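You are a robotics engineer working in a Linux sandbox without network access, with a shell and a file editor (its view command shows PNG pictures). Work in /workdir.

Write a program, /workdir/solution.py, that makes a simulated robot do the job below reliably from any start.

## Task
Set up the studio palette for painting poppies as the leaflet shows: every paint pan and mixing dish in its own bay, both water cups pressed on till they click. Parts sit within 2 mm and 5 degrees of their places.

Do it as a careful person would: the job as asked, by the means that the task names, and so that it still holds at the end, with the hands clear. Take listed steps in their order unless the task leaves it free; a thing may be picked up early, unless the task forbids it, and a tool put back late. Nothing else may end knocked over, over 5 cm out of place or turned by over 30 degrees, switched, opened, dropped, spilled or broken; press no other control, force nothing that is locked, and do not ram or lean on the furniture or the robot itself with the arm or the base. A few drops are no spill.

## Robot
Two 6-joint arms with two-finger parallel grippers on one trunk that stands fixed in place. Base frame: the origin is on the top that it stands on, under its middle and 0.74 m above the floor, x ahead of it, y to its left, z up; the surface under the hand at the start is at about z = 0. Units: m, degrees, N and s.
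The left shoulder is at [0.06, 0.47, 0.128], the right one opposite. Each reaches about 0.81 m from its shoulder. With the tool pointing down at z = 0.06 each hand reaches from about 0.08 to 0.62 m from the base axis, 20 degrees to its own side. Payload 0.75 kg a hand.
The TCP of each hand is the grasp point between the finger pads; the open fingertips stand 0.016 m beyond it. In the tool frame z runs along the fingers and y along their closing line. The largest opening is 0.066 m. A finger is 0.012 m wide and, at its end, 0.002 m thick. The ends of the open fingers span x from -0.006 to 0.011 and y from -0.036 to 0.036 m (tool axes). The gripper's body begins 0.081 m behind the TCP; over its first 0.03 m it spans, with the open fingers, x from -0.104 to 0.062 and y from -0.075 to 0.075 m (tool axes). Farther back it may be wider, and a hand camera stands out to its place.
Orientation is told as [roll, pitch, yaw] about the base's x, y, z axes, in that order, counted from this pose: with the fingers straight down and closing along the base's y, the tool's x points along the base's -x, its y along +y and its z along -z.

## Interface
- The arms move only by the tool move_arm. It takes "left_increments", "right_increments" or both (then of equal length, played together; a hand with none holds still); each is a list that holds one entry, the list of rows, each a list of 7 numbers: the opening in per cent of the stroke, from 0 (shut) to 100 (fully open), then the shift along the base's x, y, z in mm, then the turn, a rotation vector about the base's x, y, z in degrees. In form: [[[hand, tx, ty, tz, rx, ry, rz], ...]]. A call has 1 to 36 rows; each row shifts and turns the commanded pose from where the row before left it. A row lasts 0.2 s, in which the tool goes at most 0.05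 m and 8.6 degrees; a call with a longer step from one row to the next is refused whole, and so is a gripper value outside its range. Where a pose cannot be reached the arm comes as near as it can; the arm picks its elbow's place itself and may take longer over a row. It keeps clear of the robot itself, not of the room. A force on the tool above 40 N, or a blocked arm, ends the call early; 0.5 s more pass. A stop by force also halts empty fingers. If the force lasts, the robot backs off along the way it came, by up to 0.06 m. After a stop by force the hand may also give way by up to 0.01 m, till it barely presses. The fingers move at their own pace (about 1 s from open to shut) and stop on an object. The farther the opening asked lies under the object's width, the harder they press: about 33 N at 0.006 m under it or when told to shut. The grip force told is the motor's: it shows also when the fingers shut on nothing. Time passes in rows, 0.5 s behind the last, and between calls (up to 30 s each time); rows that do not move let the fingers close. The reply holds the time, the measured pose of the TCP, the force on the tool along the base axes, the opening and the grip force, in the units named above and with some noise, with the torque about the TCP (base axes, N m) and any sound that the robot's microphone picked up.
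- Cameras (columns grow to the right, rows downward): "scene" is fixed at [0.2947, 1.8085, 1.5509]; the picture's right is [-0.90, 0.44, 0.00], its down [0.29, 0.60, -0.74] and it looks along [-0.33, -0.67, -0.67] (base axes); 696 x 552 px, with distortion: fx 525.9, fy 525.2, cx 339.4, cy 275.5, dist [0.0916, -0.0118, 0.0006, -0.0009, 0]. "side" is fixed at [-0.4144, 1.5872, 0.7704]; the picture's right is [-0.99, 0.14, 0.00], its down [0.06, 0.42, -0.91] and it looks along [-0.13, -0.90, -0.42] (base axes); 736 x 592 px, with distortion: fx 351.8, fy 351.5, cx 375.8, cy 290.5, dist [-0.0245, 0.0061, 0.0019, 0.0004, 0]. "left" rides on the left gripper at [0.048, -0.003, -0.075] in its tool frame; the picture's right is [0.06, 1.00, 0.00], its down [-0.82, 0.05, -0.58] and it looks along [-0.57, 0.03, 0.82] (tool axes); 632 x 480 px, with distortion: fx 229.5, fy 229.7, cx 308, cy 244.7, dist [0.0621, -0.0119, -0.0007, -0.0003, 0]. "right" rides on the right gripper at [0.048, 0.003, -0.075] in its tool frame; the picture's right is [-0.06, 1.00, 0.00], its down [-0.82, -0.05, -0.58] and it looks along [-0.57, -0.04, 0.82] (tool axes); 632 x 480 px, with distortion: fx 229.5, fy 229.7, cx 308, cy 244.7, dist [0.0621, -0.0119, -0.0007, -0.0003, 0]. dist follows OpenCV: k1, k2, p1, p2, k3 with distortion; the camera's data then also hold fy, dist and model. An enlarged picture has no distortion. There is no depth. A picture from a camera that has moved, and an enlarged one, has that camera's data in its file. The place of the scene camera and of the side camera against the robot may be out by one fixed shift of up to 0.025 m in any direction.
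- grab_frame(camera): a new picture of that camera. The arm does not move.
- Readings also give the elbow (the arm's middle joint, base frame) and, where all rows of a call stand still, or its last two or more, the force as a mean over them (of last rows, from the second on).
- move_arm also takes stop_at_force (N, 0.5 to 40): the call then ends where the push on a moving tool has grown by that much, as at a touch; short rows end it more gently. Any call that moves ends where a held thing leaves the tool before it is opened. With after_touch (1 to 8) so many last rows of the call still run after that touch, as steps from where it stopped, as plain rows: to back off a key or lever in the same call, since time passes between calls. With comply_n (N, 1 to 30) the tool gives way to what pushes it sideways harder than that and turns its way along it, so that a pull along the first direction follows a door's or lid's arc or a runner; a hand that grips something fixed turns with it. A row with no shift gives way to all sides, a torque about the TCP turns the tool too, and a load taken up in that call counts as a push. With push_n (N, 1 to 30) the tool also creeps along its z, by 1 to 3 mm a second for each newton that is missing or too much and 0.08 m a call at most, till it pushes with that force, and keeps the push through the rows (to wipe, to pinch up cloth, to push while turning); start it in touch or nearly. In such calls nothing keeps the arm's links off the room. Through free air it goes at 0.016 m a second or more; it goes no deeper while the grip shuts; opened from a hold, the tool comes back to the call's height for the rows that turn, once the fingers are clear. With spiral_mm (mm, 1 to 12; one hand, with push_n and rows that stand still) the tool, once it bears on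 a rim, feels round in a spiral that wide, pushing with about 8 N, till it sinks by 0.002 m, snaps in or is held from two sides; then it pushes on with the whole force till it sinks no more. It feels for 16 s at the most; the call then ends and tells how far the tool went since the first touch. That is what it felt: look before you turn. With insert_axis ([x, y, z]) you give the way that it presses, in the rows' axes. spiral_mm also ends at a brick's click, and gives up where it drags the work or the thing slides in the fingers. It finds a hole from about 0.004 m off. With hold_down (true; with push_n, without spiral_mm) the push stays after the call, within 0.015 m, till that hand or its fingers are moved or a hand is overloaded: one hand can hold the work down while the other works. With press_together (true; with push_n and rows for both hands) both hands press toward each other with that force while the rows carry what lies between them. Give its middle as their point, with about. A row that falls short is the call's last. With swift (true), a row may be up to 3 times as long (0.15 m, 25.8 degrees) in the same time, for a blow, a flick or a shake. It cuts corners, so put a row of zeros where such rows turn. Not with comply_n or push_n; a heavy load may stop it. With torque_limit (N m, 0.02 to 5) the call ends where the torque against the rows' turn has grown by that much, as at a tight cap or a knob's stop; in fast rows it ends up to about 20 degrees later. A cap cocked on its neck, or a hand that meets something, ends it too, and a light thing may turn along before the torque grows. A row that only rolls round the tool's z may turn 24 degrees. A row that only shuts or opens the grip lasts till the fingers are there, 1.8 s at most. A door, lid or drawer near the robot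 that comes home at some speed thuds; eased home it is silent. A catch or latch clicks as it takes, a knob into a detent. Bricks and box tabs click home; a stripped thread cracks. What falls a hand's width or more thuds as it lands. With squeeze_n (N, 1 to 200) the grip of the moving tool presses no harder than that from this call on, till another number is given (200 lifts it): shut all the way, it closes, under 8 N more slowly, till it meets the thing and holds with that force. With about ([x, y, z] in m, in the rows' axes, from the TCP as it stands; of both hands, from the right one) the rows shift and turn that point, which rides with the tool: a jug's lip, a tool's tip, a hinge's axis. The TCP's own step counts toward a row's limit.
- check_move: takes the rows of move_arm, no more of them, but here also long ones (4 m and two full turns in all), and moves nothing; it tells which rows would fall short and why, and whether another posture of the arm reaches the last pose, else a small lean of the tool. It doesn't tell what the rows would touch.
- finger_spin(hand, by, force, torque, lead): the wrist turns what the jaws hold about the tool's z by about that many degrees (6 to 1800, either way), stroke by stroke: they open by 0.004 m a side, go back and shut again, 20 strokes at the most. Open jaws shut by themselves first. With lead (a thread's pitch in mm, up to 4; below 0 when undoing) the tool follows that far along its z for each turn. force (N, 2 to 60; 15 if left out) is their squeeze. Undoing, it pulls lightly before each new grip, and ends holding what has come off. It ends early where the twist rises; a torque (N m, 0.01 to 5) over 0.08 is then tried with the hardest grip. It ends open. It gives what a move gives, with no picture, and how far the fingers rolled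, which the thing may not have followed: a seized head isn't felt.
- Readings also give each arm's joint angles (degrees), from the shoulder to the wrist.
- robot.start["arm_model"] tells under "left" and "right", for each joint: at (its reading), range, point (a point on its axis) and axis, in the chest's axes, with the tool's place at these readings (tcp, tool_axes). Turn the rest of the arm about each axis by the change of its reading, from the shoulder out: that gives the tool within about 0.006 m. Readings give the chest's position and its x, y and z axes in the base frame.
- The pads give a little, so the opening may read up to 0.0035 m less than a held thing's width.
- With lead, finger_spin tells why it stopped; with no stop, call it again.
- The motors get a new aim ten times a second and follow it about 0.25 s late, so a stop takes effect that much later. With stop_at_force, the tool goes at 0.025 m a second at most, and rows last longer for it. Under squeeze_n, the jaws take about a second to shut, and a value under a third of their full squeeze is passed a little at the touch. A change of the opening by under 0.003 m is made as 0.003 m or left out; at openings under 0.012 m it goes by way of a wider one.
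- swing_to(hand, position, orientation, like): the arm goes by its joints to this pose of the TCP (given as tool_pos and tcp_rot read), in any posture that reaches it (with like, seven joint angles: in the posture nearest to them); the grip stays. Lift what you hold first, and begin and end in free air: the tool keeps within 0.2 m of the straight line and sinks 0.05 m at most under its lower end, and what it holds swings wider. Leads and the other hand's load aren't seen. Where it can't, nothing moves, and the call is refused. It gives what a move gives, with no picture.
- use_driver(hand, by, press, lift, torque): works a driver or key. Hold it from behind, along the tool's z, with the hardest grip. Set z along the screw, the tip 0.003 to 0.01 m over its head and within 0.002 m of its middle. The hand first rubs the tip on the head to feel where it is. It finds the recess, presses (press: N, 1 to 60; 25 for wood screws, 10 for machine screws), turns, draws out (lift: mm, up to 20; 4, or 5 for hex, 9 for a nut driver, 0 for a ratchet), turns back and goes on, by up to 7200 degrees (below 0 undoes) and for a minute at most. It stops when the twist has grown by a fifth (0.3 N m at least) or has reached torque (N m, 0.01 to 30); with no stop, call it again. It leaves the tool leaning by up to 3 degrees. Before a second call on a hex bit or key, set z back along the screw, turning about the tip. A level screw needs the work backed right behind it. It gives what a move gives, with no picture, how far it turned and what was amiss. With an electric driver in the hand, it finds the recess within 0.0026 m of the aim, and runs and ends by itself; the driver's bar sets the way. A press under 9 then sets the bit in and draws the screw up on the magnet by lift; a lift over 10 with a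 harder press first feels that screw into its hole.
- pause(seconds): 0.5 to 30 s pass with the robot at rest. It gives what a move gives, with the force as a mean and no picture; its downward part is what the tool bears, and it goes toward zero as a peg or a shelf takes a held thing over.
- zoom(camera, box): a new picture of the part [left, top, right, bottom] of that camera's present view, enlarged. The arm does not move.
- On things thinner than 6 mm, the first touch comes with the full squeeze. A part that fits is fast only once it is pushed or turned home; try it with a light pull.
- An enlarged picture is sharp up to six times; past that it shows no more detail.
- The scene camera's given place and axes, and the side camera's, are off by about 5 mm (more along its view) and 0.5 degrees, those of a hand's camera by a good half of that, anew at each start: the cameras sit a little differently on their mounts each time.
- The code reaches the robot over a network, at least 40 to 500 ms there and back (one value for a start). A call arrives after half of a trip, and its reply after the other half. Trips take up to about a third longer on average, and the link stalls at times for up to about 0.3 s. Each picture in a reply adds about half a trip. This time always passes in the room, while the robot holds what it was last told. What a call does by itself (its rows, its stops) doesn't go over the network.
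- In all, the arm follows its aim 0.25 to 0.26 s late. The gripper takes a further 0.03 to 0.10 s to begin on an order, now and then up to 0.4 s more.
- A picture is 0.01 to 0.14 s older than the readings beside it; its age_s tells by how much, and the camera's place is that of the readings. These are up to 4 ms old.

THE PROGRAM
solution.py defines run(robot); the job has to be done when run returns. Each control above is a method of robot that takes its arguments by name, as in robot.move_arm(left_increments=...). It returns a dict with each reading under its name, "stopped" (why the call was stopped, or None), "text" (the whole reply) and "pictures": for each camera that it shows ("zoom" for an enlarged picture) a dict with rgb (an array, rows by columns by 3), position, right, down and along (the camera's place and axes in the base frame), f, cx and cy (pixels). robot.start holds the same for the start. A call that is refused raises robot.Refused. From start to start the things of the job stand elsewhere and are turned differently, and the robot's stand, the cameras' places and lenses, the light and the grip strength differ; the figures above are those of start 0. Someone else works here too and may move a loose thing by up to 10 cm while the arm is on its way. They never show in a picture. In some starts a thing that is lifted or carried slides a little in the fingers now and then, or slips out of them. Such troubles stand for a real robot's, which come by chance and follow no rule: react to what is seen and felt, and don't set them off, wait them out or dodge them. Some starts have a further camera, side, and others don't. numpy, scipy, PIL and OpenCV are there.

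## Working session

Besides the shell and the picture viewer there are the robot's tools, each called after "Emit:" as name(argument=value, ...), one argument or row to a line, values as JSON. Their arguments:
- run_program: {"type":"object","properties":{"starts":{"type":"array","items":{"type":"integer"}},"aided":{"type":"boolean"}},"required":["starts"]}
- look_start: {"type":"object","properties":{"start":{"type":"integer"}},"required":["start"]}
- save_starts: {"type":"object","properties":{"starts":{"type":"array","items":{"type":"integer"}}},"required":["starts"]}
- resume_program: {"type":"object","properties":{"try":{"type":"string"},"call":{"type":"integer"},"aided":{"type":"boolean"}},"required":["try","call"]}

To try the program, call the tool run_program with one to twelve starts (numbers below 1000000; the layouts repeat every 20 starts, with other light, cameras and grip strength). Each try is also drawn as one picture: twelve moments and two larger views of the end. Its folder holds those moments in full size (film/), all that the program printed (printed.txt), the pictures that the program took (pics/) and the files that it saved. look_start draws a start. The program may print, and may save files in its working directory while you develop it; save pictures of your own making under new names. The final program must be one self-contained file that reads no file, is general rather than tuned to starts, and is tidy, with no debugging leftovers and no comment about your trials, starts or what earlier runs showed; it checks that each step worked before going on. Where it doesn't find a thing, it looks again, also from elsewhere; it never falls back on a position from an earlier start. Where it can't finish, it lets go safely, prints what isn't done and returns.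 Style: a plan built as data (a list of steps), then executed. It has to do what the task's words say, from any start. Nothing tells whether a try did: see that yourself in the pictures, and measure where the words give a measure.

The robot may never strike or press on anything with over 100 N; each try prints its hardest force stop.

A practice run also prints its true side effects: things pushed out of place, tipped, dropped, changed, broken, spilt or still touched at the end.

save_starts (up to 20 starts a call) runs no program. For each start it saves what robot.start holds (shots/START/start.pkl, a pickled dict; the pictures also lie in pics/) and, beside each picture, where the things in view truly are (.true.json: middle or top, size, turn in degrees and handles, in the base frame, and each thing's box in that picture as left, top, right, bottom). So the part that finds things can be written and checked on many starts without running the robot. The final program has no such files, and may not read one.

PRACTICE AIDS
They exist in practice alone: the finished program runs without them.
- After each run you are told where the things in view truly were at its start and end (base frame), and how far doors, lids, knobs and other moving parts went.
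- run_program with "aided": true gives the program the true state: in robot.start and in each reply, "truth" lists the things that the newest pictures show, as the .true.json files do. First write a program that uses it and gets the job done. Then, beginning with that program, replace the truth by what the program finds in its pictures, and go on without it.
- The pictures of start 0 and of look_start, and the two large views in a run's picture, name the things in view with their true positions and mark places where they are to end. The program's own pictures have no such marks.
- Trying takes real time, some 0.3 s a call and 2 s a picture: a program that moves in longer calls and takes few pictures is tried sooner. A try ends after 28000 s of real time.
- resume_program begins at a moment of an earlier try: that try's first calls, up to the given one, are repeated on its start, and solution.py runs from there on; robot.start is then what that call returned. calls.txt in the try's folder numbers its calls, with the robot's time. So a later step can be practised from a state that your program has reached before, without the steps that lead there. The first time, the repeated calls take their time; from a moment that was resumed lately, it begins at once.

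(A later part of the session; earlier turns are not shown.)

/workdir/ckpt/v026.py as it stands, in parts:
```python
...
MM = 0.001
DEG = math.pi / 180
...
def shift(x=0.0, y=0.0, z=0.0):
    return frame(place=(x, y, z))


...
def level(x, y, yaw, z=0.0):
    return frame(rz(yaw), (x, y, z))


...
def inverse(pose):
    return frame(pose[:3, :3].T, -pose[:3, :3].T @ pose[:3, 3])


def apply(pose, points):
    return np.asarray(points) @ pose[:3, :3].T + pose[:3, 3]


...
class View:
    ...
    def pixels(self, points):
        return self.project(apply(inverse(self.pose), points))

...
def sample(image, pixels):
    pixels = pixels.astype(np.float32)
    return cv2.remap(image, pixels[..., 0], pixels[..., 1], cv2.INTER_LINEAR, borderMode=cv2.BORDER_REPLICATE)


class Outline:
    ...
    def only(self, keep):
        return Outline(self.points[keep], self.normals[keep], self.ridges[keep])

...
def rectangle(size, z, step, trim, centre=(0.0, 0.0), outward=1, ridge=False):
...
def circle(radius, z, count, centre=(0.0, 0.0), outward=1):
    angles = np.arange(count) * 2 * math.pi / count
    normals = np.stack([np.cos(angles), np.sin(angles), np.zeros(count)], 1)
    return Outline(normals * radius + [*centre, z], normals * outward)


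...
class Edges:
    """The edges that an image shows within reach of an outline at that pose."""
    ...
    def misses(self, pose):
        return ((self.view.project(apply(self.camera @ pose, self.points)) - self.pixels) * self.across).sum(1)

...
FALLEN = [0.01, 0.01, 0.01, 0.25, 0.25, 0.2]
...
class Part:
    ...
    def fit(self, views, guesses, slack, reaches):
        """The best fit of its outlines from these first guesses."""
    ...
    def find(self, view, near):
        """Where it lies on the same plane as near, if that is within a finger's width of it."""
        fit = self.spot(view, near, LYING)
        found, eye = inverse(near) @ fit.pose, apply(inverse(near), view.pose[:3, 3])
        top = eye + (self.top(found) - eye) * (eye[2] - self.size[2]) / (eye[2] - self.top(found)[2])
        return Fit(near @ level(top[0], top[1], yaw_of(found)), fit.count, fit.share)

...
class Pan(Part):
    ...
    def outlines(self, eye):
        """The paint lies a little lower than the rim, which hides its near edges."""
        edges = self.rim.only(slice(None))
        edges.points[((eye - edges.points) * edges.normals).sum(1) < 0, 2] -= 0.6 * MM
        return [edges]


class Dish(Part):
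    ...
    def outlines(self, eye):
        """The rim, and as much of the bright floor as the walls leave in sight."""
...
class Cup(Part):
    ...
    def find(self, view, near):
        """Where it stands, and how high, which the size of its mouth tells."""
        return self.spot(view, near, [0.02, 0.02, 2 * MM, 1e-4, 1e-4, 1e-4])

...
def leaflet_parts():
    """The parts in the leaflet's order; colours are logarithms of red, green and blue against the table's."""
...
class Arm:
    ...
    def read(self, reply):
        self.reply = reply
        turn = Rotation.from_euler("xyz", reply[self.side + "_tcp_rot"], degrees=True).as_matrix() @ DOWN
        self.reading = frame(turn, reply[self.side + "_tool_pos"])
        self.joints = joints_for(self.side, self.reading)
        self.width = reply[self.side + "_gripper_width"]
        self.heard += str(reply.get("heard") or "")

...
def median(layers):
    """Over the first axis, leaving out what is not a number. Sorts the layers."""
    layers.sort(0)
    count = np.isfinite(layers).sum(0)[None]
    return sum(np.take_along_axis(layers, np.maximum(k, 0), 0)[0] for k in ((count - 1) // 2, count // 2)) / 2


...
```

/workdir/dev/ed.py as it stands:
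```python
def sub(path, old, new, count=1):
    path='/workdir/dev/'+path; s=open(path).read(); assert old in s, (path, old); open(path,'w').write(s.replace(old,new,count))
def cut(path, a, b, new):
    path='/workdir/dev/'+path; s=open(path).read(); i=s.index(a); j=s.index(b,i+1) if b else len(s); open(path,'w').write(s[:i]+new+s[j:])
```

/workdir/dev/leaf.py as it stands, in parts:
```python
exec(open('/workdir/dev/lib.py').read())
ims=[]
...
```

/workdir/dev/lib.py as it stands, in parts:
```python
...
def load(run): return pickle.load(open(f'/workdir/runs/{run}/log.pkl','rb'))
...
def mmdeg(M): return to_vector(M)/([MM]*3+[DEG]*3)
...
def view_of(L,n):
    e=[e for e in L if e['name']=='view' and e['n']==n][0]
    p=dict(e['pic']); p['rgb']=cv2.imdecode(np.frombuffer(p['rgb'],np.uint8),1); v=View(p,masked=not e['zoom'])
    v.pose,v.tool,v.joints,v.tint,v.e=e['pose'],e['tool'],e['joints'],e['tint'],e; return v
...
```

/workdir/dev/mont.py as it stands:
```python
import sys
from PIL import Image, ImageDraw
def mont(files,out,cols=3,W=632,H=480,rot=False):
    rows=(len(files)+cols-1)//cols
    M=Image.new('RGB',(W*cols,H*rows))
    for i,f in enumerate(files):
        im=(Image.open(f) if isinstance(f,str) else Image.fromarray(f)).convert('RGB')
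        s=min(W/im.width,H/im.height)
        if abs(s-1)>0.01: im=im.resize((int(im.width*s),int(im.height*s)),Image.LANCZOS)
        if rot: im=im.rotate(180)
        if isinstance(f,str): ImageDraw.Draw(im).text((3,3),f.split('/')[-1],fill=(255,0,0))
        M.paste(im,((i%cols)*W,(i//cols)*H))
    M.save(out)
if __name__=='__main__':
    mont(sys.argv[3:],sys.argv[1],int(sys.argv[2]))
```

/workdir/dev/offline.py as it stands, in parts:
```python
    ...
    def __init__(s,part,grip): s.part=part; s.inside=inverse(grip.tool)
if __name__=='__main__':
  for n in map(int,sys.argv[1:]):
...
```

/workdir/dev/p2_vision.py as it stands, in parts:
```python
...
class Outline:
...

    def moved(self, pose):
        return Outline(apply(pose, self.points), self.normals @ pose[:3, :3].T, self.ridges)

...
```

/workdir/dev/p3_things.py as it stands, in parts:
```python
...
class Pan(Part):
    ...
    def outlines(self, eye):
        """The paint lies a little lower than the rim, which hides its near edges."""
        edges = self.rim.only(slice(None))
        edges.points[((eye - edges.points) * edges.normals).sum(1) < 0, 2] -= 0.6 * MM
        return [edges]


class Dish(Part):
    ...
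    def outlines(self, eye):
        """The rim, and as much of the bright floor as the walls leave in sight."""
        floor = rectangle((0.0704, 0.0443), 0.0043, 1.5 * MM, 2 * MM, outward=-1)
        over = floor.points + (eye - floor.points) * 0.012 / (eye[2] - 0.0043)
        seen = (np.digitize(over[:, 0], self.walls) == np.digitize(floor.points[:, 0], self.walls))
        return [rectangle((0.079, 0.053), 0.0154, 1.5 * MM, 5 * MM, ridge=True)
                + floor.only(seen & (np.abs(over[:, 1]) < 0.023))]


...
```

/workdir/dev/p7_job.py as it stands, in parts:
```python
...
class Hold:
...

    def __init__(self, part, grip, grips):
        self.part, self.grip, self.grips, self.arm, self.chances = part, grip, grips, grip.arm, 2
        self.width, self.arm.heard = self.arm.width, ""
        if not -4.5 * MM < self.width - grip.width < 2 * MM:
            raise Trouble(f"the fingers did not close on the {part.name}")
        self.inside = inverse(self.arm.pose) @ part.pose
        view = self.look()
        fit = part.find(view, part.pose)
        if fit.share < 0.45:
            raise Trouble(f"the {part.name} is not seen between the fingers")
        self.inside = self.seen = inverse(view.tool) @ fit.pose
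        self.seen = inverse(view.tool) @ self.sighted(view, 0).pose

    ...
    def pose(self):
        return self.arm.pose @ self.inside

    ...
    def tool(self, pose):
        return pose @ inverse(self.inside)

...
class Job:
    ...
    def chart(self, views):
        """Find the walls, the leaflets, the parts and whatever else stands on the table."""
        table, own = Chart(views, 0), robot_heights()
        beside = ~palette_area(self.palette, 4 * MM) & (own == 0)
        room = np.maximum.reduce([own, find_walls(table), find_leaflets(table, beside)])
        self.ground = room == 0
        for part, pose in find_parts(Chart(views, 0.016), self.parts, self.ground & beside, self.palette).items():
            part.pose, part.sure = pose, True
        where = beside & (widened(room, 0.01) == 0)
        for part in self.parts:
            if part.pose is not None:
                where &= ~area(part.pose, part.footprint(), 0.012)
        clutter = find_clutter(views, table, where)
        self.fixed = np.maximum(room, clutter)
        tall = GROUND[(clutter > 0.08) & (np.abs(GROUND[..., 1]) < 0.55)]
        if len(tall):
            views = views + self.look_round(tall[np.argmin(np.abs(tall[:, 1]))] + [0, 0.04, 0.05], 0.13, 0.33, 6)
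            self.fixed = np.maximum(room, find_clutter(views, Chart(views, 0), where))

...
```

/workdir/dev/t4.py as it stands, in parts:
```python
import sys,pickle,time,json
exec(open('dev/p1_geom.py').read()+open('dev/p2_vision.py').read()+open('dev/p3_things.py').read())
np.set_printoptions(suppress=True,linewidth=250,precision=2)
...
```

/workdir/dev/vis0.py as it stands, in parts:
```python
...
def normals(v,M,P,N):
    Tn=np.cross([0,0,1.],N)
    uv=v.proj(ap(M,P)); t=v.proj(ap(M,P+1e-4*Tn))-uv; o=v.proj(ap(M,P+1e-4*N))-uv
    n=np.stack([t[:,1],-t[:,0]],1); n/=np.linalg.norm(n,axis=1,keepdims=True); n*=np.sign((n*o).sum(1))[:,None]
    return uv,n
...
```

```bash
cd /workdir; python3 dev/summ.py 030; n=$(grep -n "TROUBLE the divided" runs/030_start76/trace.txt | head -1 | cut -d: -f1); sed -n "$((n-34)),$((n+24))p" runs/030_start76/trace.txt | cut -c1-150
```

```text
030_start67 L7 OK 1.8 slid [] F 28 brings 5B444242445442422 click ['13', '22'] miss 1 rest 2.6 []
030_start75 L15 OK 0.8 slid [-1.2] F 29 brings 2454454454B2C542 click ['13', '30'] miss 1 rest 2.28 []
030_start76 L16 OK 1.3 slid [2.3, -1.0] F 30 brings C4244ABA4A24554222 click ['18', '22'] miss 2 rest 6.8 [' the divided dish does not lie in its pl']
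030_start77 L17 OK 1.4 slid [] F 28 brings A2427454244444422 click ['13', '13'] miss 3 rest 1.66 []
030_start79 L19 OK 1.3 slid [-3.1, -3.1, 1.3, -6.6, -4.1] F 26 brings A44455245C44482 click ['18', '13'] miss 7 rest 1.94 [' the fingers did not close on the ultram']
 357   held [-0.3 0.4 0.7 -0.2 0.1 -0.1] w 55.10
 359    MISS left [-0.1 2.2 -4.8] [0.1 -0.3 1.5 0.0 -1.1 -0.1]
 360    fit plain dish 296 0.77 [-0.1 -0.0 0.1 -0.0 0.0 -0.0]
 360    fit plain dish 296 0.77 [-0.1 -0.0 0.0 -0.0 0.1 0.0]
 361    palette 195 0.95 [-0.8 -0.6 -0.1 -0.1 -0.1 0.0]
 362    bring [-0.7 -0.1 -0.4] [0.0 -0.1 0.2] z 13.32 F [15.8 -18.7 -2.8]
 362    settle True [-0.1 0.7 -0.4]
 363    bring [-0.1 0.0 1.8] [-0.0 -0.0 -0.2] z 5.81 F [-6.6 9.3 2.4]
 364    bring [-1.8 3.3 3.3] [0.4 0.1 -0.2] z 4.97 F [-4.8 8.4 4.0]
 365    bring [-2.9 2.7 0.6] [0.1 0.2 0.1] z 2.36 F [-0.2 1.4 4.0]
 366    bring [0.3 -0.2 0.3] [-0.1 0.1 -0.1] z -0.21 F [0.3 1.3 3.0]
 369    palette 300 0.95 [0.4 -0.2 -0.2 -0.1 -0.1 -0.0]
 370    fit plain dish 296 0.87 [0.1 0.3 -0.1 -0.0 -0.1 -0.1]
 370 grip divided dish right 0 56.00 True [564.0 -310.0 0.0 0.0 0.0 111.0]
 375    fit divided dish 259 0.85 [-0.4 -1.8 0.9 0.0 0.0 -0.0]
 376    settle True [-0.4 -0.4 -0.4]
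 379    settle True [1.2 0.4 0.5]
 381    fit divided dish 253 0.74 [-0.6 -2.7 0.8 -0.0 -0.0 -0.3]
 381    fit divided dish 253 0.79 [-0.4 0.0 1.0 -0.1 -0.0 -0.0]
 381   held [-0.8 1.4 -0.9 0.3 0.0 -0.2] w 55.10
 386    fit divided dish 253 0.72 [-0.5 -0.1 -0.1 0.1 -0.0 -0.1]
 386    fit divided dish 253 0.77 [-0.8 -0.3 0.9 0.1 1.0 0.0]
 387    palette 223 0.76 [0.6 0.6 0.2 0.0 -0.1 0.0]
 388    bring [1.1 0.3 -0.1] [0.0 0.1 -0.1] z 13.49 F [2.5 2.2 4.9]
 388    settle True [0.2 -1.1 -0.2]
 389    bring [0.4 1.0 2.0] [0.0 0.2 -0.2] z 5.89 F [2.4 1.5 4.6]
 390    bring [-1.7 -0.1 1.3] [0.0 0.4 -0.1] z 2.81 F [8.6 8.8 8.5]
 391    bring [0.3 0.5 3.1] [-0.3 0.3 -0.1] z 2.58 F [-5.0 -4.6 7.4]
 392    bring [-0.4 0.5 4.3] [-0.1 0.4 -0.2] z 2.30 F [-3.8 -3.6 8.9]
 393    fit divided dish 253 0.72 [0.1 0.2 -1.2 -0.1 0.0 -0.4]
 393    fit divided dish 253 0.85 [-1.3 -0.1 0.9 -0.0 4.0 -0.0]
 393   SLID divided dish [0.0 0.2 -1.0 0.0 0.0 0.0] w 55.10
 396    palette 283 0.80 [-0.2 0.1 0.2 0.0 -0.1 -0.0]
 397    fit divided dish 286 0.67 [-3.1 0.8 1.2 -0.1 0.0 -0.6]
 397 TROUBLE the divided dish does not lie in its place
 410    fit divided dish 1191 0.89 [-1.0 1.5 -1.2 1.7 4.3 1.1]
 421    fit divided dish 959 0.80 [-0.6 -0.4 -0.4 -2.1 0.1 0.0]
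 421    rests divided dish False 3.68 6.80
 421   found divided dish 5 [427.3 -83.1 18.5] -94.84 4.42  true [0.425, -0.08, 0.018] yaw -94.0 tilt 4
 421 grip divided dish right 10 56.00 True [427.3 -82.5 10.5 3.4 3.6 -94.8]
 424    fit divided dish 255 0.78 [1.2 0.7 0.1 0.0 0.1 0.0]
 425    settle True [-0.1 0.6 2.7]
 427    settle True [-1.0 0.7 -0.3]
 429    fit divided dish 239 0.78 [0.9 -1.1 0.8 -0.0 0.0 -0.3]
 429    fit divided dish 239 0.76 [-0.8 0.0 1.2 -0.0 0.0 -0.1]
 429   held [1.9 1.4 2.1 0.3 0.1 -0.4] w 55.10
 432    fit divided dish 237 0.61 [0.0 -0.1 -0.1 0.0 0.0 0.1]
 432    fit divided dish 241 0.66 [0.6 -0.1 -0.6 0.0 -1.0 0.0]
 433    palette 220 0.80 [-0.1 -0.2 0.2 0.0 -0.2 0.1]
 434    bring [1.2 -0.3 -0.2] [-0.0 -0.1 -0.1] z 13.41 F [5.3 5.1 -4.6]
 434    settle True [-0.3 -1.1 -0.3]
 435    bring [-1.2 1.4 2.3] [0.3 0.1 -0.0] z 6.45 F [5.3 5.1 8.2]
 436    bring [0.6 2.7 1.9] [0.6 0.4 -0.3] z 3.46 F [-11.1 -12.2 -0.5]
 437    bring [-0.0 -0.1 1.6] [0.1 0.2 -0.2] z 1.12 F [-14.7 -16.5 2.6]
 440    palette 288 0.73 [-0.2 -0.1 0.1 0.1 -0.1 0.0]
 441    fit divided dish 255 0.98 [0.2 0.0 0.4 -0.0 0.1 0.2]
 441 grip first water cup left 0 42.00 True [454.0 122.0 0.0 0.0 0.0 60.0]
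 446    fit first water cup 152 0.98 [1.2 1.2 0.1 0.0 0.0 -0.0]
 447    settle True [0.2 0.6 0.6]
```

```bash
cd /workdir; cat > dev/dishshow.py <<'E'
exec(open('/workdir/dev/lib.py').read())
def dshow(items,path='v/a.png',cols=3,W=632,H=480):
    ims=[]; P={p.name:p for p in leaflet_parts()}; cache={}
    for run,n in items:
        L=cache.setdefault(run,None) or load(run); cache[run]=L
        v=view_of(L,n); im=np.ascontiguousarray(v.rgb.astype(np.uint8))
        f=[e for e in L if e['name']=='fit' and e['n']==n][0]; p=P[f['part']]
        o=p.outlines(apply(inverse(f['pose']),v.pose[:3,3]))[0]; E=Edges(v,v.light,o,f['pose'],0.5*MM)
        ok=(np.abs(E.misses(f['pose']))<E.near)&E.strong
        for u,k in zip(v.pixels(apply(f['pose'],E.points)),ok): cv2.circle(im,(int(u[0]*8),int(u[1]*8)),10,(0,255,0) if k else (255,0,0),-1,cv2.LINE_AA,3)
        cv2.putText(im,f'{run} {n} {f["share"]:.2f}',(5,18),cv2.FONT_HERSHEY_SIMPLEX,.6,(255,255,0),2); ims.append(im)
    mont(ims,path,cols,W=W,H=H)
if __name__=='__main__': dshow([('030_start76',n) for n in (375,381,386,393)]+[('029_start69',335),('027_start47',489)])
E
python3 dev/dishshow.py
```

```text
(no output)
```

View /workdir/v/a.png

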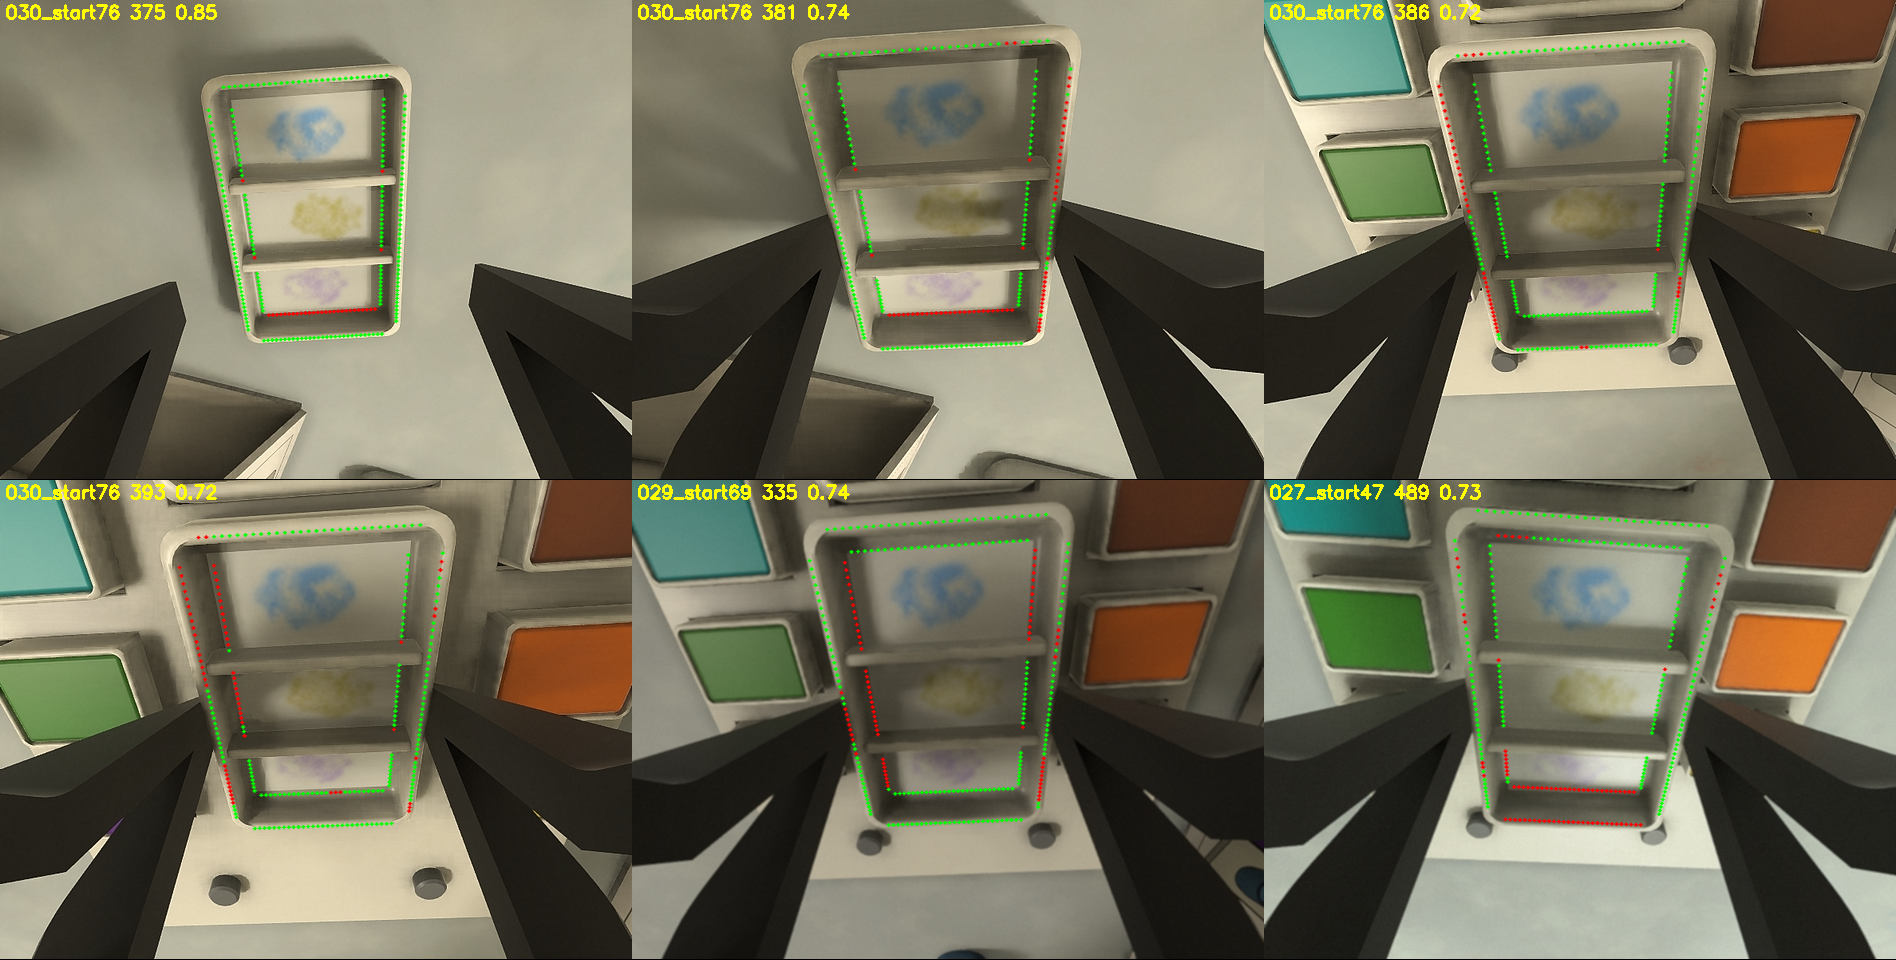

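```bash
cd /workdir; cat > dev/dishset.py <<'E'
exec(open('/workdir/dev/lib.py').read())
out=[]
for d in sorted(glob.glob('/workdir/runs/02[6-9]*')+glob.glob('/workdir/runs/03*')):
    run=os.path.basename(d); L=load(run); seen=set()
    for f in L:
        if f['name']=='fit' and 'dish' in f['part'] and f['n'] not in seen:
            e=[e for e in L if e['name']=='view' and e['n']==f['n']][0]
            kind=[k for k in ('check','__init__','inspect','grasp') if k in e['by']]
            if not kind or not e['zoom']: continue
            seen.add(f['n']); out.append(dict(run=run,n=f['n'],kind=kind[0],e=e,f=f))
pickle.dump(out,open('/workdir/dev/dishset.pkl','wb')); import collections; print(collections.Counter(o['kind'] for o in out))
E
python3 dev/dishset.py; cat > dev/dishprof.py <<'E'
exec(open('/workdir/dev/lib.py').read())
D=pickle.load(open('/workdir/dev/dishset.pkl','rb'))
def V(o): return view_of([o['e']],o['n'])
rows=[]
for kind in ('grasp','__init__','check','inspect'):
    cols=[[] for _ in range(4)]
    for o in [o for o in D if o['kind']==kind][:50]:
        v=V(o); pose=o['f']['pose']; eye=apply(inverse(pose),v.pose[:3,3])
        if eye[0]<0: pose=pose@level(0,0,math.pi)
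        for k,(ax,sg,h,w) in enumerate(((0,1,.041,.02),(0,-1,.041,.02),(1,1,.028,.033),(1,-1,.028,.033))):
            s=np.arange(-9,4.01,0.05)*MM+h; t=np.linspace(-w,w,40); G=np.zeros((40,len(s),3)); G[...,ax]=sg*s; G[...,1-ax]=t[:,None]; G[...,2]=0.0156
            p=np.median(sample(v.light,v.pixels(apply(pose,G))),0); cols[k].append(p-p[150])
    rows.append(np.hstack([np.pad(np.repeat(np.array(c),4,0),((0,6),(0,12)),constant_values=1) for c in cols]))
im=np.vstack(rows); im=((im+.9)/1.2*255).clip(0,255).astype(np.uint8); im=cv2.cvtColor(cv2.resize(im,None,fx=1.3,fy=1),cv2.COLOR_GRAY2RGB)
for k in range(4):
    for x,c in((120,(255,0,0)),(180,(0,0,255))): im[::6,int((k*273+x)*1.3)]=c
cv2.imwrite('v/a.png',im[...,::-1])
E
python3 dev/dishprof.py
```

```text
Counter({'check': 74, 'grasp': 61, '__init__': 61, 'inspect': 53})
```

View /workdir/v/a.png

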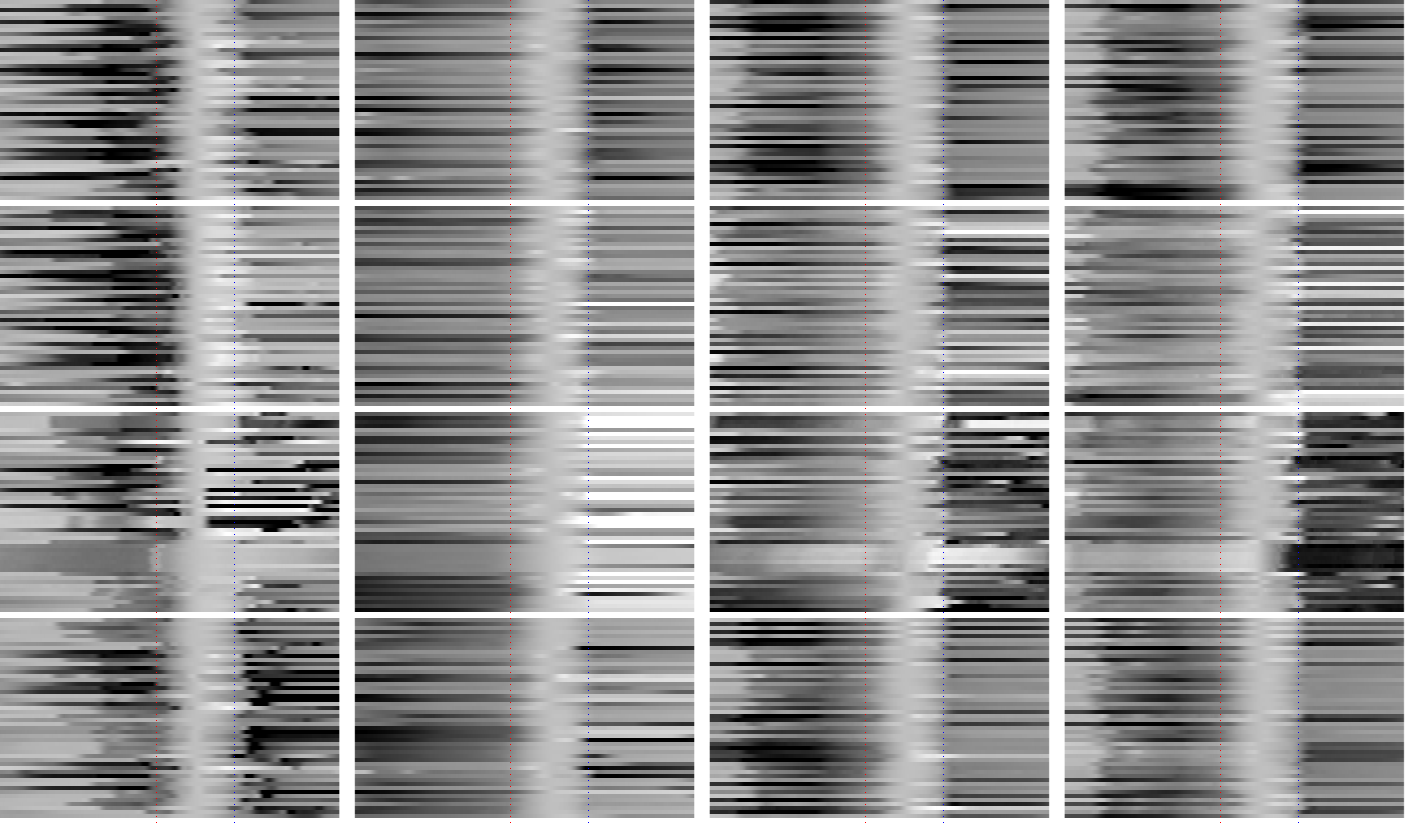

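```bash
cd /workdir; cat > dev/dishtest.py <<'E'
exec(open('/workdir/dev/lib.py').read())
D=pickle.load(open('/workdir/dev/dishset.pkl','rb'))
for o in D: o['v']=view_of([o['e']],o['n'])
P={p.name:p for p in leaflet_parts()}
def make(inner,ridge,outer=None,fl=(0.0704,0.0443)):
    def outlines(self,eye):
        floor = rectangle(fl, 0.0043, 1.5 * MM, 2 * MM, outward=-1)
        over = floor.points + (eye - floor.points) * 0.012 / (eye[2] - 0.0043)
        seen = (np.digitize(over[:, 0], self.walls) == np.digitize(floor.points[:, 0], self.walls))
        o=floor.only(seen & (np.abs(over[:, 1]) < 0.023))
        if ridge: o=o+rectangle((0.079, 0.053), 0.0154, 1.5 * MM, 5 * MM, ridge=True)
        if inner: o=o+rectangle(inner[:2], inner[2], 1.5 * MM, 5 * MM)
        return [o]
    return outlines
def sighted(part,view,seen):
    start, closing = view.tool @ seen, np.array([0,1,0])>0
    slack = np.r_[np.where(closing, 0.3 * MM, 3 * MM), np.where(closing, 0.01 * DEG, 0.2 * DEG)]
    return part.fit([view], [shift(z=-d*MM)@start for d in (0,3,7)], slack, [3 * MM, 2 * MM, MM, 0.5 * MM])
def evaluate(name):
    a=[];b=[];c=[];sh={k:[] for k in('grasp','__init__','check','inspect')}; hov=None
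    for o in D:
        v=o['v']; p=P[o['f']['part']]; g=o['f']['guesses'][0]; e=o['e']
        if o['kind']=='grasp': f=p.find(v,g); hov=f.pose
        elif o['kind']=='__init__':
            f=p.find(v,hov); s=np.sign(apply(inverse(f.pose),v.pose[:3,3])[0]); a.append(mmdeg(inverse(hov)@f.pose)[0]*s); seen=inverse(v.tool)@sighted(p,v,inverse(v.tool)@f.pose).pose; first=True
        elif o['kind']=='check':
            if not first: continue
            first=False; f=sighted(p,v,seen); b.append(mmdeg(inverse(v.tool@seen)@f.pose)[:3]*[s,1,1])
        else:
            f=p.find(v,g); s=np.sign(apply(inverse(f.pose),v.pose[:3,3])[0]); c.append(mmdeg(inverse(g)@f.pose)[0]*s)
        sh[o['kind']].append(f.share)
    q=lambda x:np.percentile(x,[0,10,50,90,100]).round(1)
    b=np.array(b); print(name,'\n  hover->held',q(a),'check x',q(b[:,0]),'z',q(b[:,2]),'inspect',q(c),'\n  shares',[np.percentile(x,[0,10,50]).round(2).tolist() for x in sh.values()])
if __name__=='__main__':
  for name,o in (('ridge',make(None,True)),('inner',make((.077,.051,.0155),False)),('both',make((.077,.051,.0155),True))):
    Dish.outlines=o; evaluate(name)
E
time python3 dev/dishtest.py
```

```text
ridge 
  hover->held [-9.7 -0.8 -0.1  0.3  0.7] check x [-1.1 -0.2 -0.   1.1  2. ] z [-6.8 -0.9 -0.1  0.7  1.9] inspect [-1.  -0.9 -0.3  0.1  5.8] 
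  shares [[0.66, 0.73, 0.86], [0.69, 0.75, 0.86], [0.6, 0.71, 0.77], [0.56, 0.82, 0.94]]
inner 
  hover->held [-1.5 -0.5 -0.1  0.3  0.6] check x [-2.9 -0.2 -0.   0.1  0.4] z [-7.6 -0.5 -0.1  0.2  0.6] inspect [-1.3 -0.8 -0.2  0.2  5.6] 
  shares [[0.84, 0.87, 0.97], [0.7, 0.8, 0.87], [0.7, 0.75, 0.83], [0.6, 0.79, 0.94]]
both 
  hover->held [-1.6 -0.6 -0.1  0.3  0.4] check x [-0.5 -0.3 -0.   0.1  0.2] z [-7.1 -0.6 -0.1  0.4  0.9] inspect [-1.3 -0.9 -0.3  0.1  5.4] 
  shares [[0.76, 0.85, 0.9], [0.71, 0.76, 0.85], [0.62, 0.7, 0.81], [0.63, 0.8, 0.92]]
real	1m0.877s
user	1m0.253s
sys	0m0.546s
```

```bash
cd /workdir; cat > dev/dishtest2.py <<'E'
__name__='x'
exec(open('/workdir/dev/dishtest.py').read())
import sys
for name,o in eval(sys.argv[1]):
    Dish.outlines=o; evaluate(name)
E
python3 dev/dishtest2.py "[(str(a),make(*a)) for a in [((.0774,.0514,.0155),False),((.0766,.0506,.0155),False),((.077,.051,.0151),False)]]" > v/o1.txt & python3 dev/dishtest2.py "[(str(a),make(*a)) for a in [((.0774,.0514,.0155),True),((.0774,.0512,.0158),False),((.0774,.0512,.0155),False,None,(0.0700,0.0440))]]" > v/o2.txt; wait; cat v/o1.txt v/o2.txt
```

```text
((0.0774, 0.0514, 0.0155), False) 
  hover->held [-1.5 -0.5 -0.1  0.2  0.6] check x [-3.  -0.2 -0.   0.1  0.4] z [-7.5 -0.4 -0.   0.2  0.7] inspect [-1.3 -0.8 -0.2  0.2  5.7] 
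  shares [[0.82, 0.88, 0.98], [0.76, 0.84, 0.92], [0.72, 0.82, 0.88], [0.66, 0.8, 0.96]]
((0.0766, 0.0506, 0.0155), False) 
  hover->held [-1.9 -0.5 -0.1  0.3  0.6] check x [-2.6 -0.5 -0.   0.1  0.7] z [-7.3 -0.9 -0.   0.3  0.7] inspect [-1.2 -0.8 -0.1  0.3  5.5] 
  shares [[0.72, 0.82, 0.89], [0.66, 0.76, 0.84], [0.67, 0.73, 0.81], [0.63, 0.77, 0.87]]
((0.077, 0.051, 0.0151), False) 
  hover->held [-1.4 -0.5 -0.1  0.3  0.5] check x [-2.5 -0.3 -0.   0.1  0.4] z [-7.4 -1.  -0.1  0.3  0.7] inspect [-1.4 -1.  -0.2  0.2  5.5] 
  shares [[0.82, 0.86, 0.94], [0.66, 0.73, 0.83], [0.67, 0.73, 0.81], [0.6, 0.77, 0.92]]
((0.0774, 0.0514, 0.0155), True) 
  hover->held [-1.4 -0.7 -0.1  0.2  0.8] check x [-0.7 -0.2 -0.   0.2  0.4] z [-6.8 -0.4 -0.   0.4  0.8] inspect [-1.4 -1.  -0.3  0.1  5.6] 
  shares [[0.74, 0.8, 0.88], [0.71, 0.78, 0.87], [0.66, 0.72, 0.81], [0.62, 0.83, 0.96]]
((0.0774, 0.0512, 0.0158), False) 
  hover->held [-1.3 -0.5 -0.1  0.3  0.7] check x [-3.  -0.3 -0.   0.1  0.3] z [-7.4 -0.2 -0.   0.2  0.5] inspect [-1.3 -0.8 -0.2  0.2  5.8] 
  shares [[0.8, 0.89, 0.98], [0.73, 0.84, 0.91], [0.73, 0.83, 0.89], [0.64, 0.84, 0.97]]
((0.0774, 0.0512, 0.0155), False, None, (0.07, 0.044)) 
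  hover->held [-1.5 -0.6 -0.2  0.2  0.5] check x [-2.7 -0.3 -0.   0.2  0.5] z [-7.1 -0.3  0.   0.3  0.7] inspect [-1.4 -0.9 -0.3  0.2  5.8] 
  shares [[0.68, 0.86, 0.95], [0.76, 0.84, 0.92], [0.7, 0.84, 0.89], [0.6, 0.8, 0.9]]
```

```bash
cd /workdir; cat > dev/dishtest3.py <<'E'
__name__='x'
exec(open('/workdir/dev/dishtest.py').read())
exec(open('/workdir/dev/dishshow.py').read().split('if __name__')[0].split('\n',1)[1])
new=make((.0774,.0512,.0158),False); old=make(None,True)
Dish.outlines=new; ims=[]
for o in D:
    v=o['v']; p=P[o['f']['part']]; g=o['f']['guesses'][0]
    if o['kind']=='grasp': hov=p.find(v,g).pose
    elif o['kind']=='__init__': f=p.find(v,hov); seen=inverse(v.tool)@sighted(p,v,inverse(v.tool)@f.pose).pose; first=True; v0=v
    elif o['kind']=='check' and first:
        first=False; f=sighted(p,v,seen); d=mmdeg(inverse(v.tool@seen)@f.pose)
        if abs(d[0])>.6 or abs(d[2])>1:
            print(o['run'],o['n'],d,f.share)
            if abs(d[0])>2:
                for w,pose in((v0,v0.tool@seen),(v,f.pose)):
                    im=np.ascontiguousarray(w.rgb.copy())
                    for u in w.pixels(apply(pose,p.outlines(apply(inverse(pose),w.pose[:3,3]))[0].points)): cv2.circle(im,(int(u[0]*8),int(u[1]*8)),10,(0,255,0),-1,cv2.LINE_AA,3)
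                    ims.append(im)
mont(ims,'v/a.png',2,W=632,H=480)
# measure on search / review views
for run in ('029_start69','030_start76','027_start47','028_start60','030_start79'):
    L=load(run); V={e['n']:e for e in L if e['name']=='view'}
    for f in L:
        if f['name']=='fit' and 'dish' in f['part'] and f['slack']==FALLEN:
            ns=[n for n in sorted(V) if n<=f['n']+12 and n>=f['n']-12 and V[n]['zoom']==V[f['n']]['zoom'] and 'look_round' in V[n]['by']]
            vs=[view_of([V[n]],n) for n in ns]; p=P[f['part']]; out=[]
            for Dish.outlines in (old,new):
                r=p.fit(vs,f['guesses'],FALLEN,[4*MM,3*MM,2*MM,MM,.6*MM]); out+=[round(r.share,2),mmdeg(inverse(f['pose'])@r.pose).round(1)]
            print(run,f['n'],f['part'][:5],len(vs),*out)
E
python3 dev/dishtest3.py
```

```text
027_start44 329 [ 0.11 -0.04 -3.45  0.01  0.   -0.04] 0.946360153256705
028_start60 337 [ 0.64  0.12 -0.32 -0.12 -0.   -0.12] 0.947136563876652
029_start69 335 [ 0.31 -0.13 -3.77  0.2  -0.    0.02] 0.7338129496402878
029_start71 311 [-2.96 -0.03 -5.36 -0.04 -0.   -0.37] 0.8326848249027238
030_start79 386 [-0.04 -0.03 -7.35  0.14  0.   -0.16] 0.8744939271255061Traceback (most recent call last):
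  File "/workdir/dev/dishtest3.py", line 24, in <module>
    if f['name']=='fit' and 'dish' in f['part'] and f['slack']==FALLEN:
                                                    ^^^^^^^^^^^^^^^^^^
ValueError: The truth value of an array with more than one element is ambiguous. Use a.any() or a.all()
```

View /workdir/v/a.png

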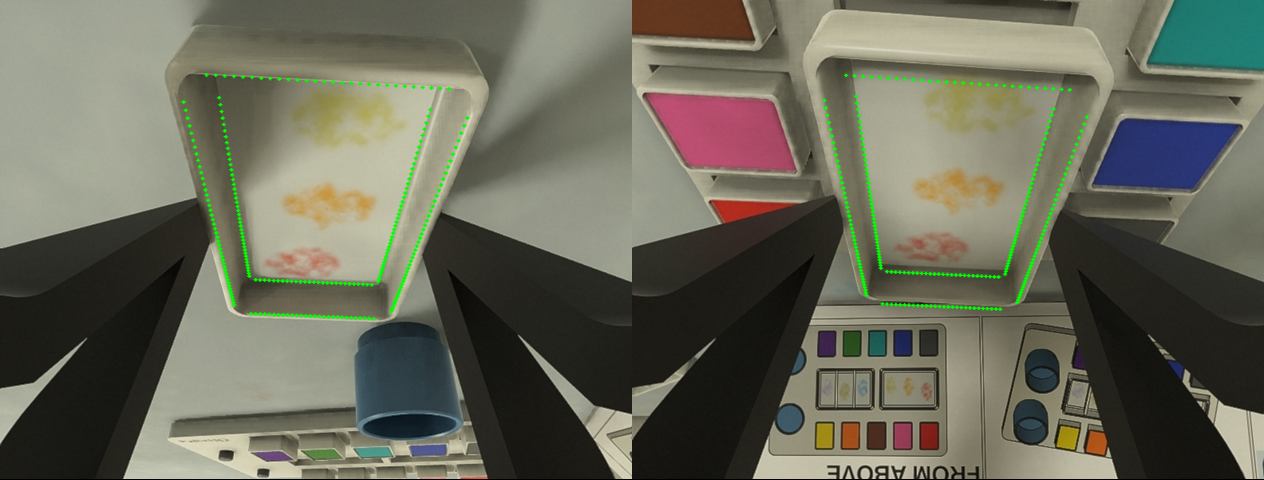

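```bash
cd /workdir; cat > dev/dishtest4.py <<'E'
__name__='x'
exec(open('/workdir/dev/dishtest.py').read())
def make2(mode,rid=(0.079,0.053),margin=0.0):
    base=make(None,False)
    def outlines(self,eye):
        o=base(self,eye)[0]; inner=rectangle((.0774,.0512),.0158,1.5*MM,5*MM); r=rectangle(rid,0.0154,1.5*MM,5*MM,ridge=True)
        vis=lambda e:((eye-e.points)*e.normals).sum(1)<margin
        o=o+inner.only(vis(inner))
        return [o+(r if mode=='all' else r.only(~vis(r)) if mode=='else' else r.only(r.normals[:,0]!=0))]
    return outlines
for a in eval(sys.argv[1]):
    Dish.outlines=make2(*a); evaluate(str(a))
E
python3 dev/dishtest4.py "[('all',),('else',)]" > v/o1.txt & python3 dev/dishtest4.py "[('ends',),('else',(0.0796,0.053),-0.003)]" > v/o2.txt; wait; cat v/o1.txt v/o2.txt
```

```text
('all',) 
  hover->held [-1.5 -0.6 -0.1  0.3  0.5] check x [-1.1 -0.2 -0.   0.5  5.1] z [-7.2 -0.4 -0.1  0.4  0.6] inspect [-1.5 -0.9 -0.2  0.1  5.7] 
  shares [[0.74, 0.79, 0.88], [0.71, 0.78, 0.87], [0.67, 0.73, 0.81], [0.65, 0.84, 0.95]]
('else',) 
  hover->held [-1.2 -0.6 -0.1  0.3  0.6] check x [-1.4 -0.3 -0.1  0.2  0.5] z [-7.3 -0.4 -0.   0.3  0.4] inspect [-1.4 -0.7 -0.1  0.3  5.8] 
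  shares [[0.84, 0.91, 0.98], [0.77, 0.86, 0.92], [0.73, 0.82, 0.88], [0.64, 0.85, 0.96]]
('ends',) 
  hover->held [-1.4 -0.6 -0.1  0.3  0.5] check x [-1.4 -0.3 -0.1  0.3  1.9] z [-7.1 -0.5 -0.   0.3  0.5] inspect [-1.5 -0.8 -0.2  0.2  5.5] 
  shares [[0.8, 0.86, 0.94], [0.71, 0.77, 0.87], [0.71, 0.76, 0.82], [0.67, 0.81, 0.95]]
('else', (0.0796, 0.053), -0.003) 
  hover->held [-1.1 -0.6 -0.1  0.3  0.6] check x [-1.3 -0.3 -0.   0.5  1.3] z [-7.2 -0.5  0.   0.3  1.1] inspect [-1.  -0.8 -0.1  0.3  6.1] 
  shares [[0.83, 0.88, 0.98], [0.79, 0.85, 0.92], [0.73, 0.79, 0.86], [0.61, 0.84, 0.97]]
```

```bash
cd /workdir; python3 - <<'E'
exec(open('/workdir/dev/ed.py').read())
sub('p3_things.py','''        """The rim, and as much of the bright floor as the walls leave in sight."""
''','''        """As much of the bright floor as the walls leave in sight, the tops of the walls that show, and the other rims."""
        wall = rectangle((0.0774, 0.0512), 0.0158, 1.5 * MM, 5 * MM)
        rim = rectangle((0.079, 0.053), 0.0154, 1.5 * MM, 5 * MM, ridge=True)
''')
sub('p3_things.py','''        return [rectangle((0.079, 0.053), 0.0154, 1.5 * MM, 5 * MM, ridge=True)
                + floor.only(seen & (np.abs(over[:, 1]) < 0.023))]''','''        return [floor.only(seen & (np.abs(over[:, 1]) < 0.023)) + wall.only(wall.averted(eye)) + rim.only(~rim.averted(eye))]''')
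sub('p3_things.py','''edges.points[((eye - edges.points) * edges.normals).sum(1) < 0, 2] -= 0.6 * MM''','''edges.points[edges.averted(eye), 2] -= 0.6 * MM''')
sub('p2_vision.py','''    def moved(self, pose):''','''    def averted(self, eye):
        """Which points have their bright side turned away from the eye."""
        return ((eye - self.points) * self.normals).sum(1) < 0

    def moved(self, pose):''')
E
cat > dev/dishtest3.py <<'E'
__name__='x'
exec(open('/workdir/dev/dishtest.py').read())
new=Dish.outlines; old=make(None,True)
for run in ('029_start69','030_start76','027_start47','028_start60','030_start79','029_start71','030_start67'):
    L=load(run); V={e['n']:e for e in L if e['name']=='view'}
    for f in L:
        if f['name']=='fit' and 'dish' in f['part'] and list(f['slack'])==FALLEN:
            ns=[n for n in sorted(V) if n<=f['n']+12 and n>=f['n']-12 and V[n]['zoom']==V[f['n']]['zoom'] and 'look_round' in V[n]['by']]
            vs=[view_of([V[n]],n) for n in ns]; p=P[f['part']]; out=[]
            for Dish.outlines in (old,new):
                r=p.fit(vs,f['guesses'],FALLEN,[4*MM,3*MM,2*MM,MM,.6*MM]); out+=[round(r.share,2),mmdeg(inverse(f['pose'])@r.pose).round(1)]
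            print(run,f['n'],f['part'][:5],len(vs),*out)
E
python3 dev/dishtest3.py
```

```text
029_start69 301 plain 5 0.92 [-0.  0. -0.  0.  0. -0.] 0.89 [-0.2 -0.1 -1.8 -0.8  0.2  0. ]
029_start69 349 divid 5 0.9 [-0.  0.  0.  0.  0.  0.] 0.9 [ 0.3 -0.2 -2.6 -0.9  0.8  0.1]
029_start69 349 divid 5 0.9 [ 0. -0.  0. -0. -0.  0.] 0.87 [ 0.3 -1.  -1.5 -2.5 -0.4 -0.1]
029_start69 361 divid 4 0.67 [-0. -0.  0. -0. -0.  0.] 0.75 [-0.1  0.1 -0.7  0.4  0.1 -0. ]
029_start69 479 plain 5 0.88 [-0. -0. -0. -0.  0.  0.] 0.83 [ 0.   0.1 -1.8  0.2 -1.2 -0. ]
029_start69 479 divid 5 0.9 [-0. -0. -0.  0.  0.  0.] 0.84 [ 0.1 -0.1 -1.5 -0.9  0.1  0. ]
030_start76 399 divid 5 0.89 [ 0. -0. -0. -0. -0. -0.] 0.88 [ 0.1 -0.9 -1.7 -2.4 -0.1 -0. ]
030_start76 412 divid 4 0.8 [ 0. -0.  0. -0.  0.  0.] 0.87 [ 0.2 -0.1 -0.5  0.2 -0.3 -0.1]
030_start76 504 plain 5 0.83 [-0.  0. -0.  0. -0.  0.] 0.84 [-0.4 -0.1 -1.3 -0.7  0.1  0. ]
030_start76 504 divid 5 0.93 [ 0. -0. -0. -0.  0.  0.] 0.93 [ 0.1 -0.1 -1.4 -0.3  0.2  0. ]
027_start47 507 divid 5 0.86 [-0.  0.  0.  0.  0.  0.] 0.77 [ 0.2  0.1 -1.4 -0.4  0.4  0.1]
027_start47 519 divid 4 0.73 [ 0.  0. -0.  0. -0. -0.] 0.7 [ 0.5 -0.  -0.6  0.5 -1.6 -0. ]
027_start47 631 plain 5 0.75 [-0.  0.  0.  0.  0. -0.] 0.59 [ 0.  -0.  -0.6 -0.  -0.4  0. ]
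027_start47 631 divid 5 0.8 [ 0.  0. -0. -0. -0.  0.] 0.7 [ 0.1 -0.1 -1.1 -0.6 -0.3  0. ]
028_start60 389 plain 5 0.78 [-0. -0.  0. -0.  0.  0.] 0.69 [-0.2 -0.1 -0.8 -0.4  0.   0.2]
028_start60 389 divid 5 0.77 [-0. -0.  0.  0. -0. -0.] 0.69 [ 0.5 -0.1 -1.5 -0.6 -0.2 -0.2]
030_start79 448 plain 5 0.88 [ 0.  0.  0. -0. -0.  0.] 0.86 [-0.3  0.1 -1.5  0.3 -0.5  0. ]
030_start79 448 divid 5 0.9 [-0.  0.  0.  0. -0.  0.] 0.86 [ 0.2  0.  -1.   0.2 -0.4 -0. ]
029_start71 388 plain 5 0.84 [-0.  0.  0.  0.  0. -0.] 0.8 [-0.3 -0.2 -1.6 -0.  -0.5  0. ]
029_start71 388 divid 5 0.9 [ 0.  0. -0.  0.  0. -0.] 0.85 [ 0.1 -0.  -1.1 -0.  -0.1  0. ]
030_start67 429 plain 5 0.7 [ 0.  0.  0.  0.  0. -0.] 0.64 [ 0.3 -0.1 -1.5  0.2 -1.3  0.2]
030_start67 429 divid 5 0.75 [-0.  0.  0.  0.  0.  0.] 0.73 [ 0.2 -0.1 -1.5  0.3 -0.7  0.3]
```

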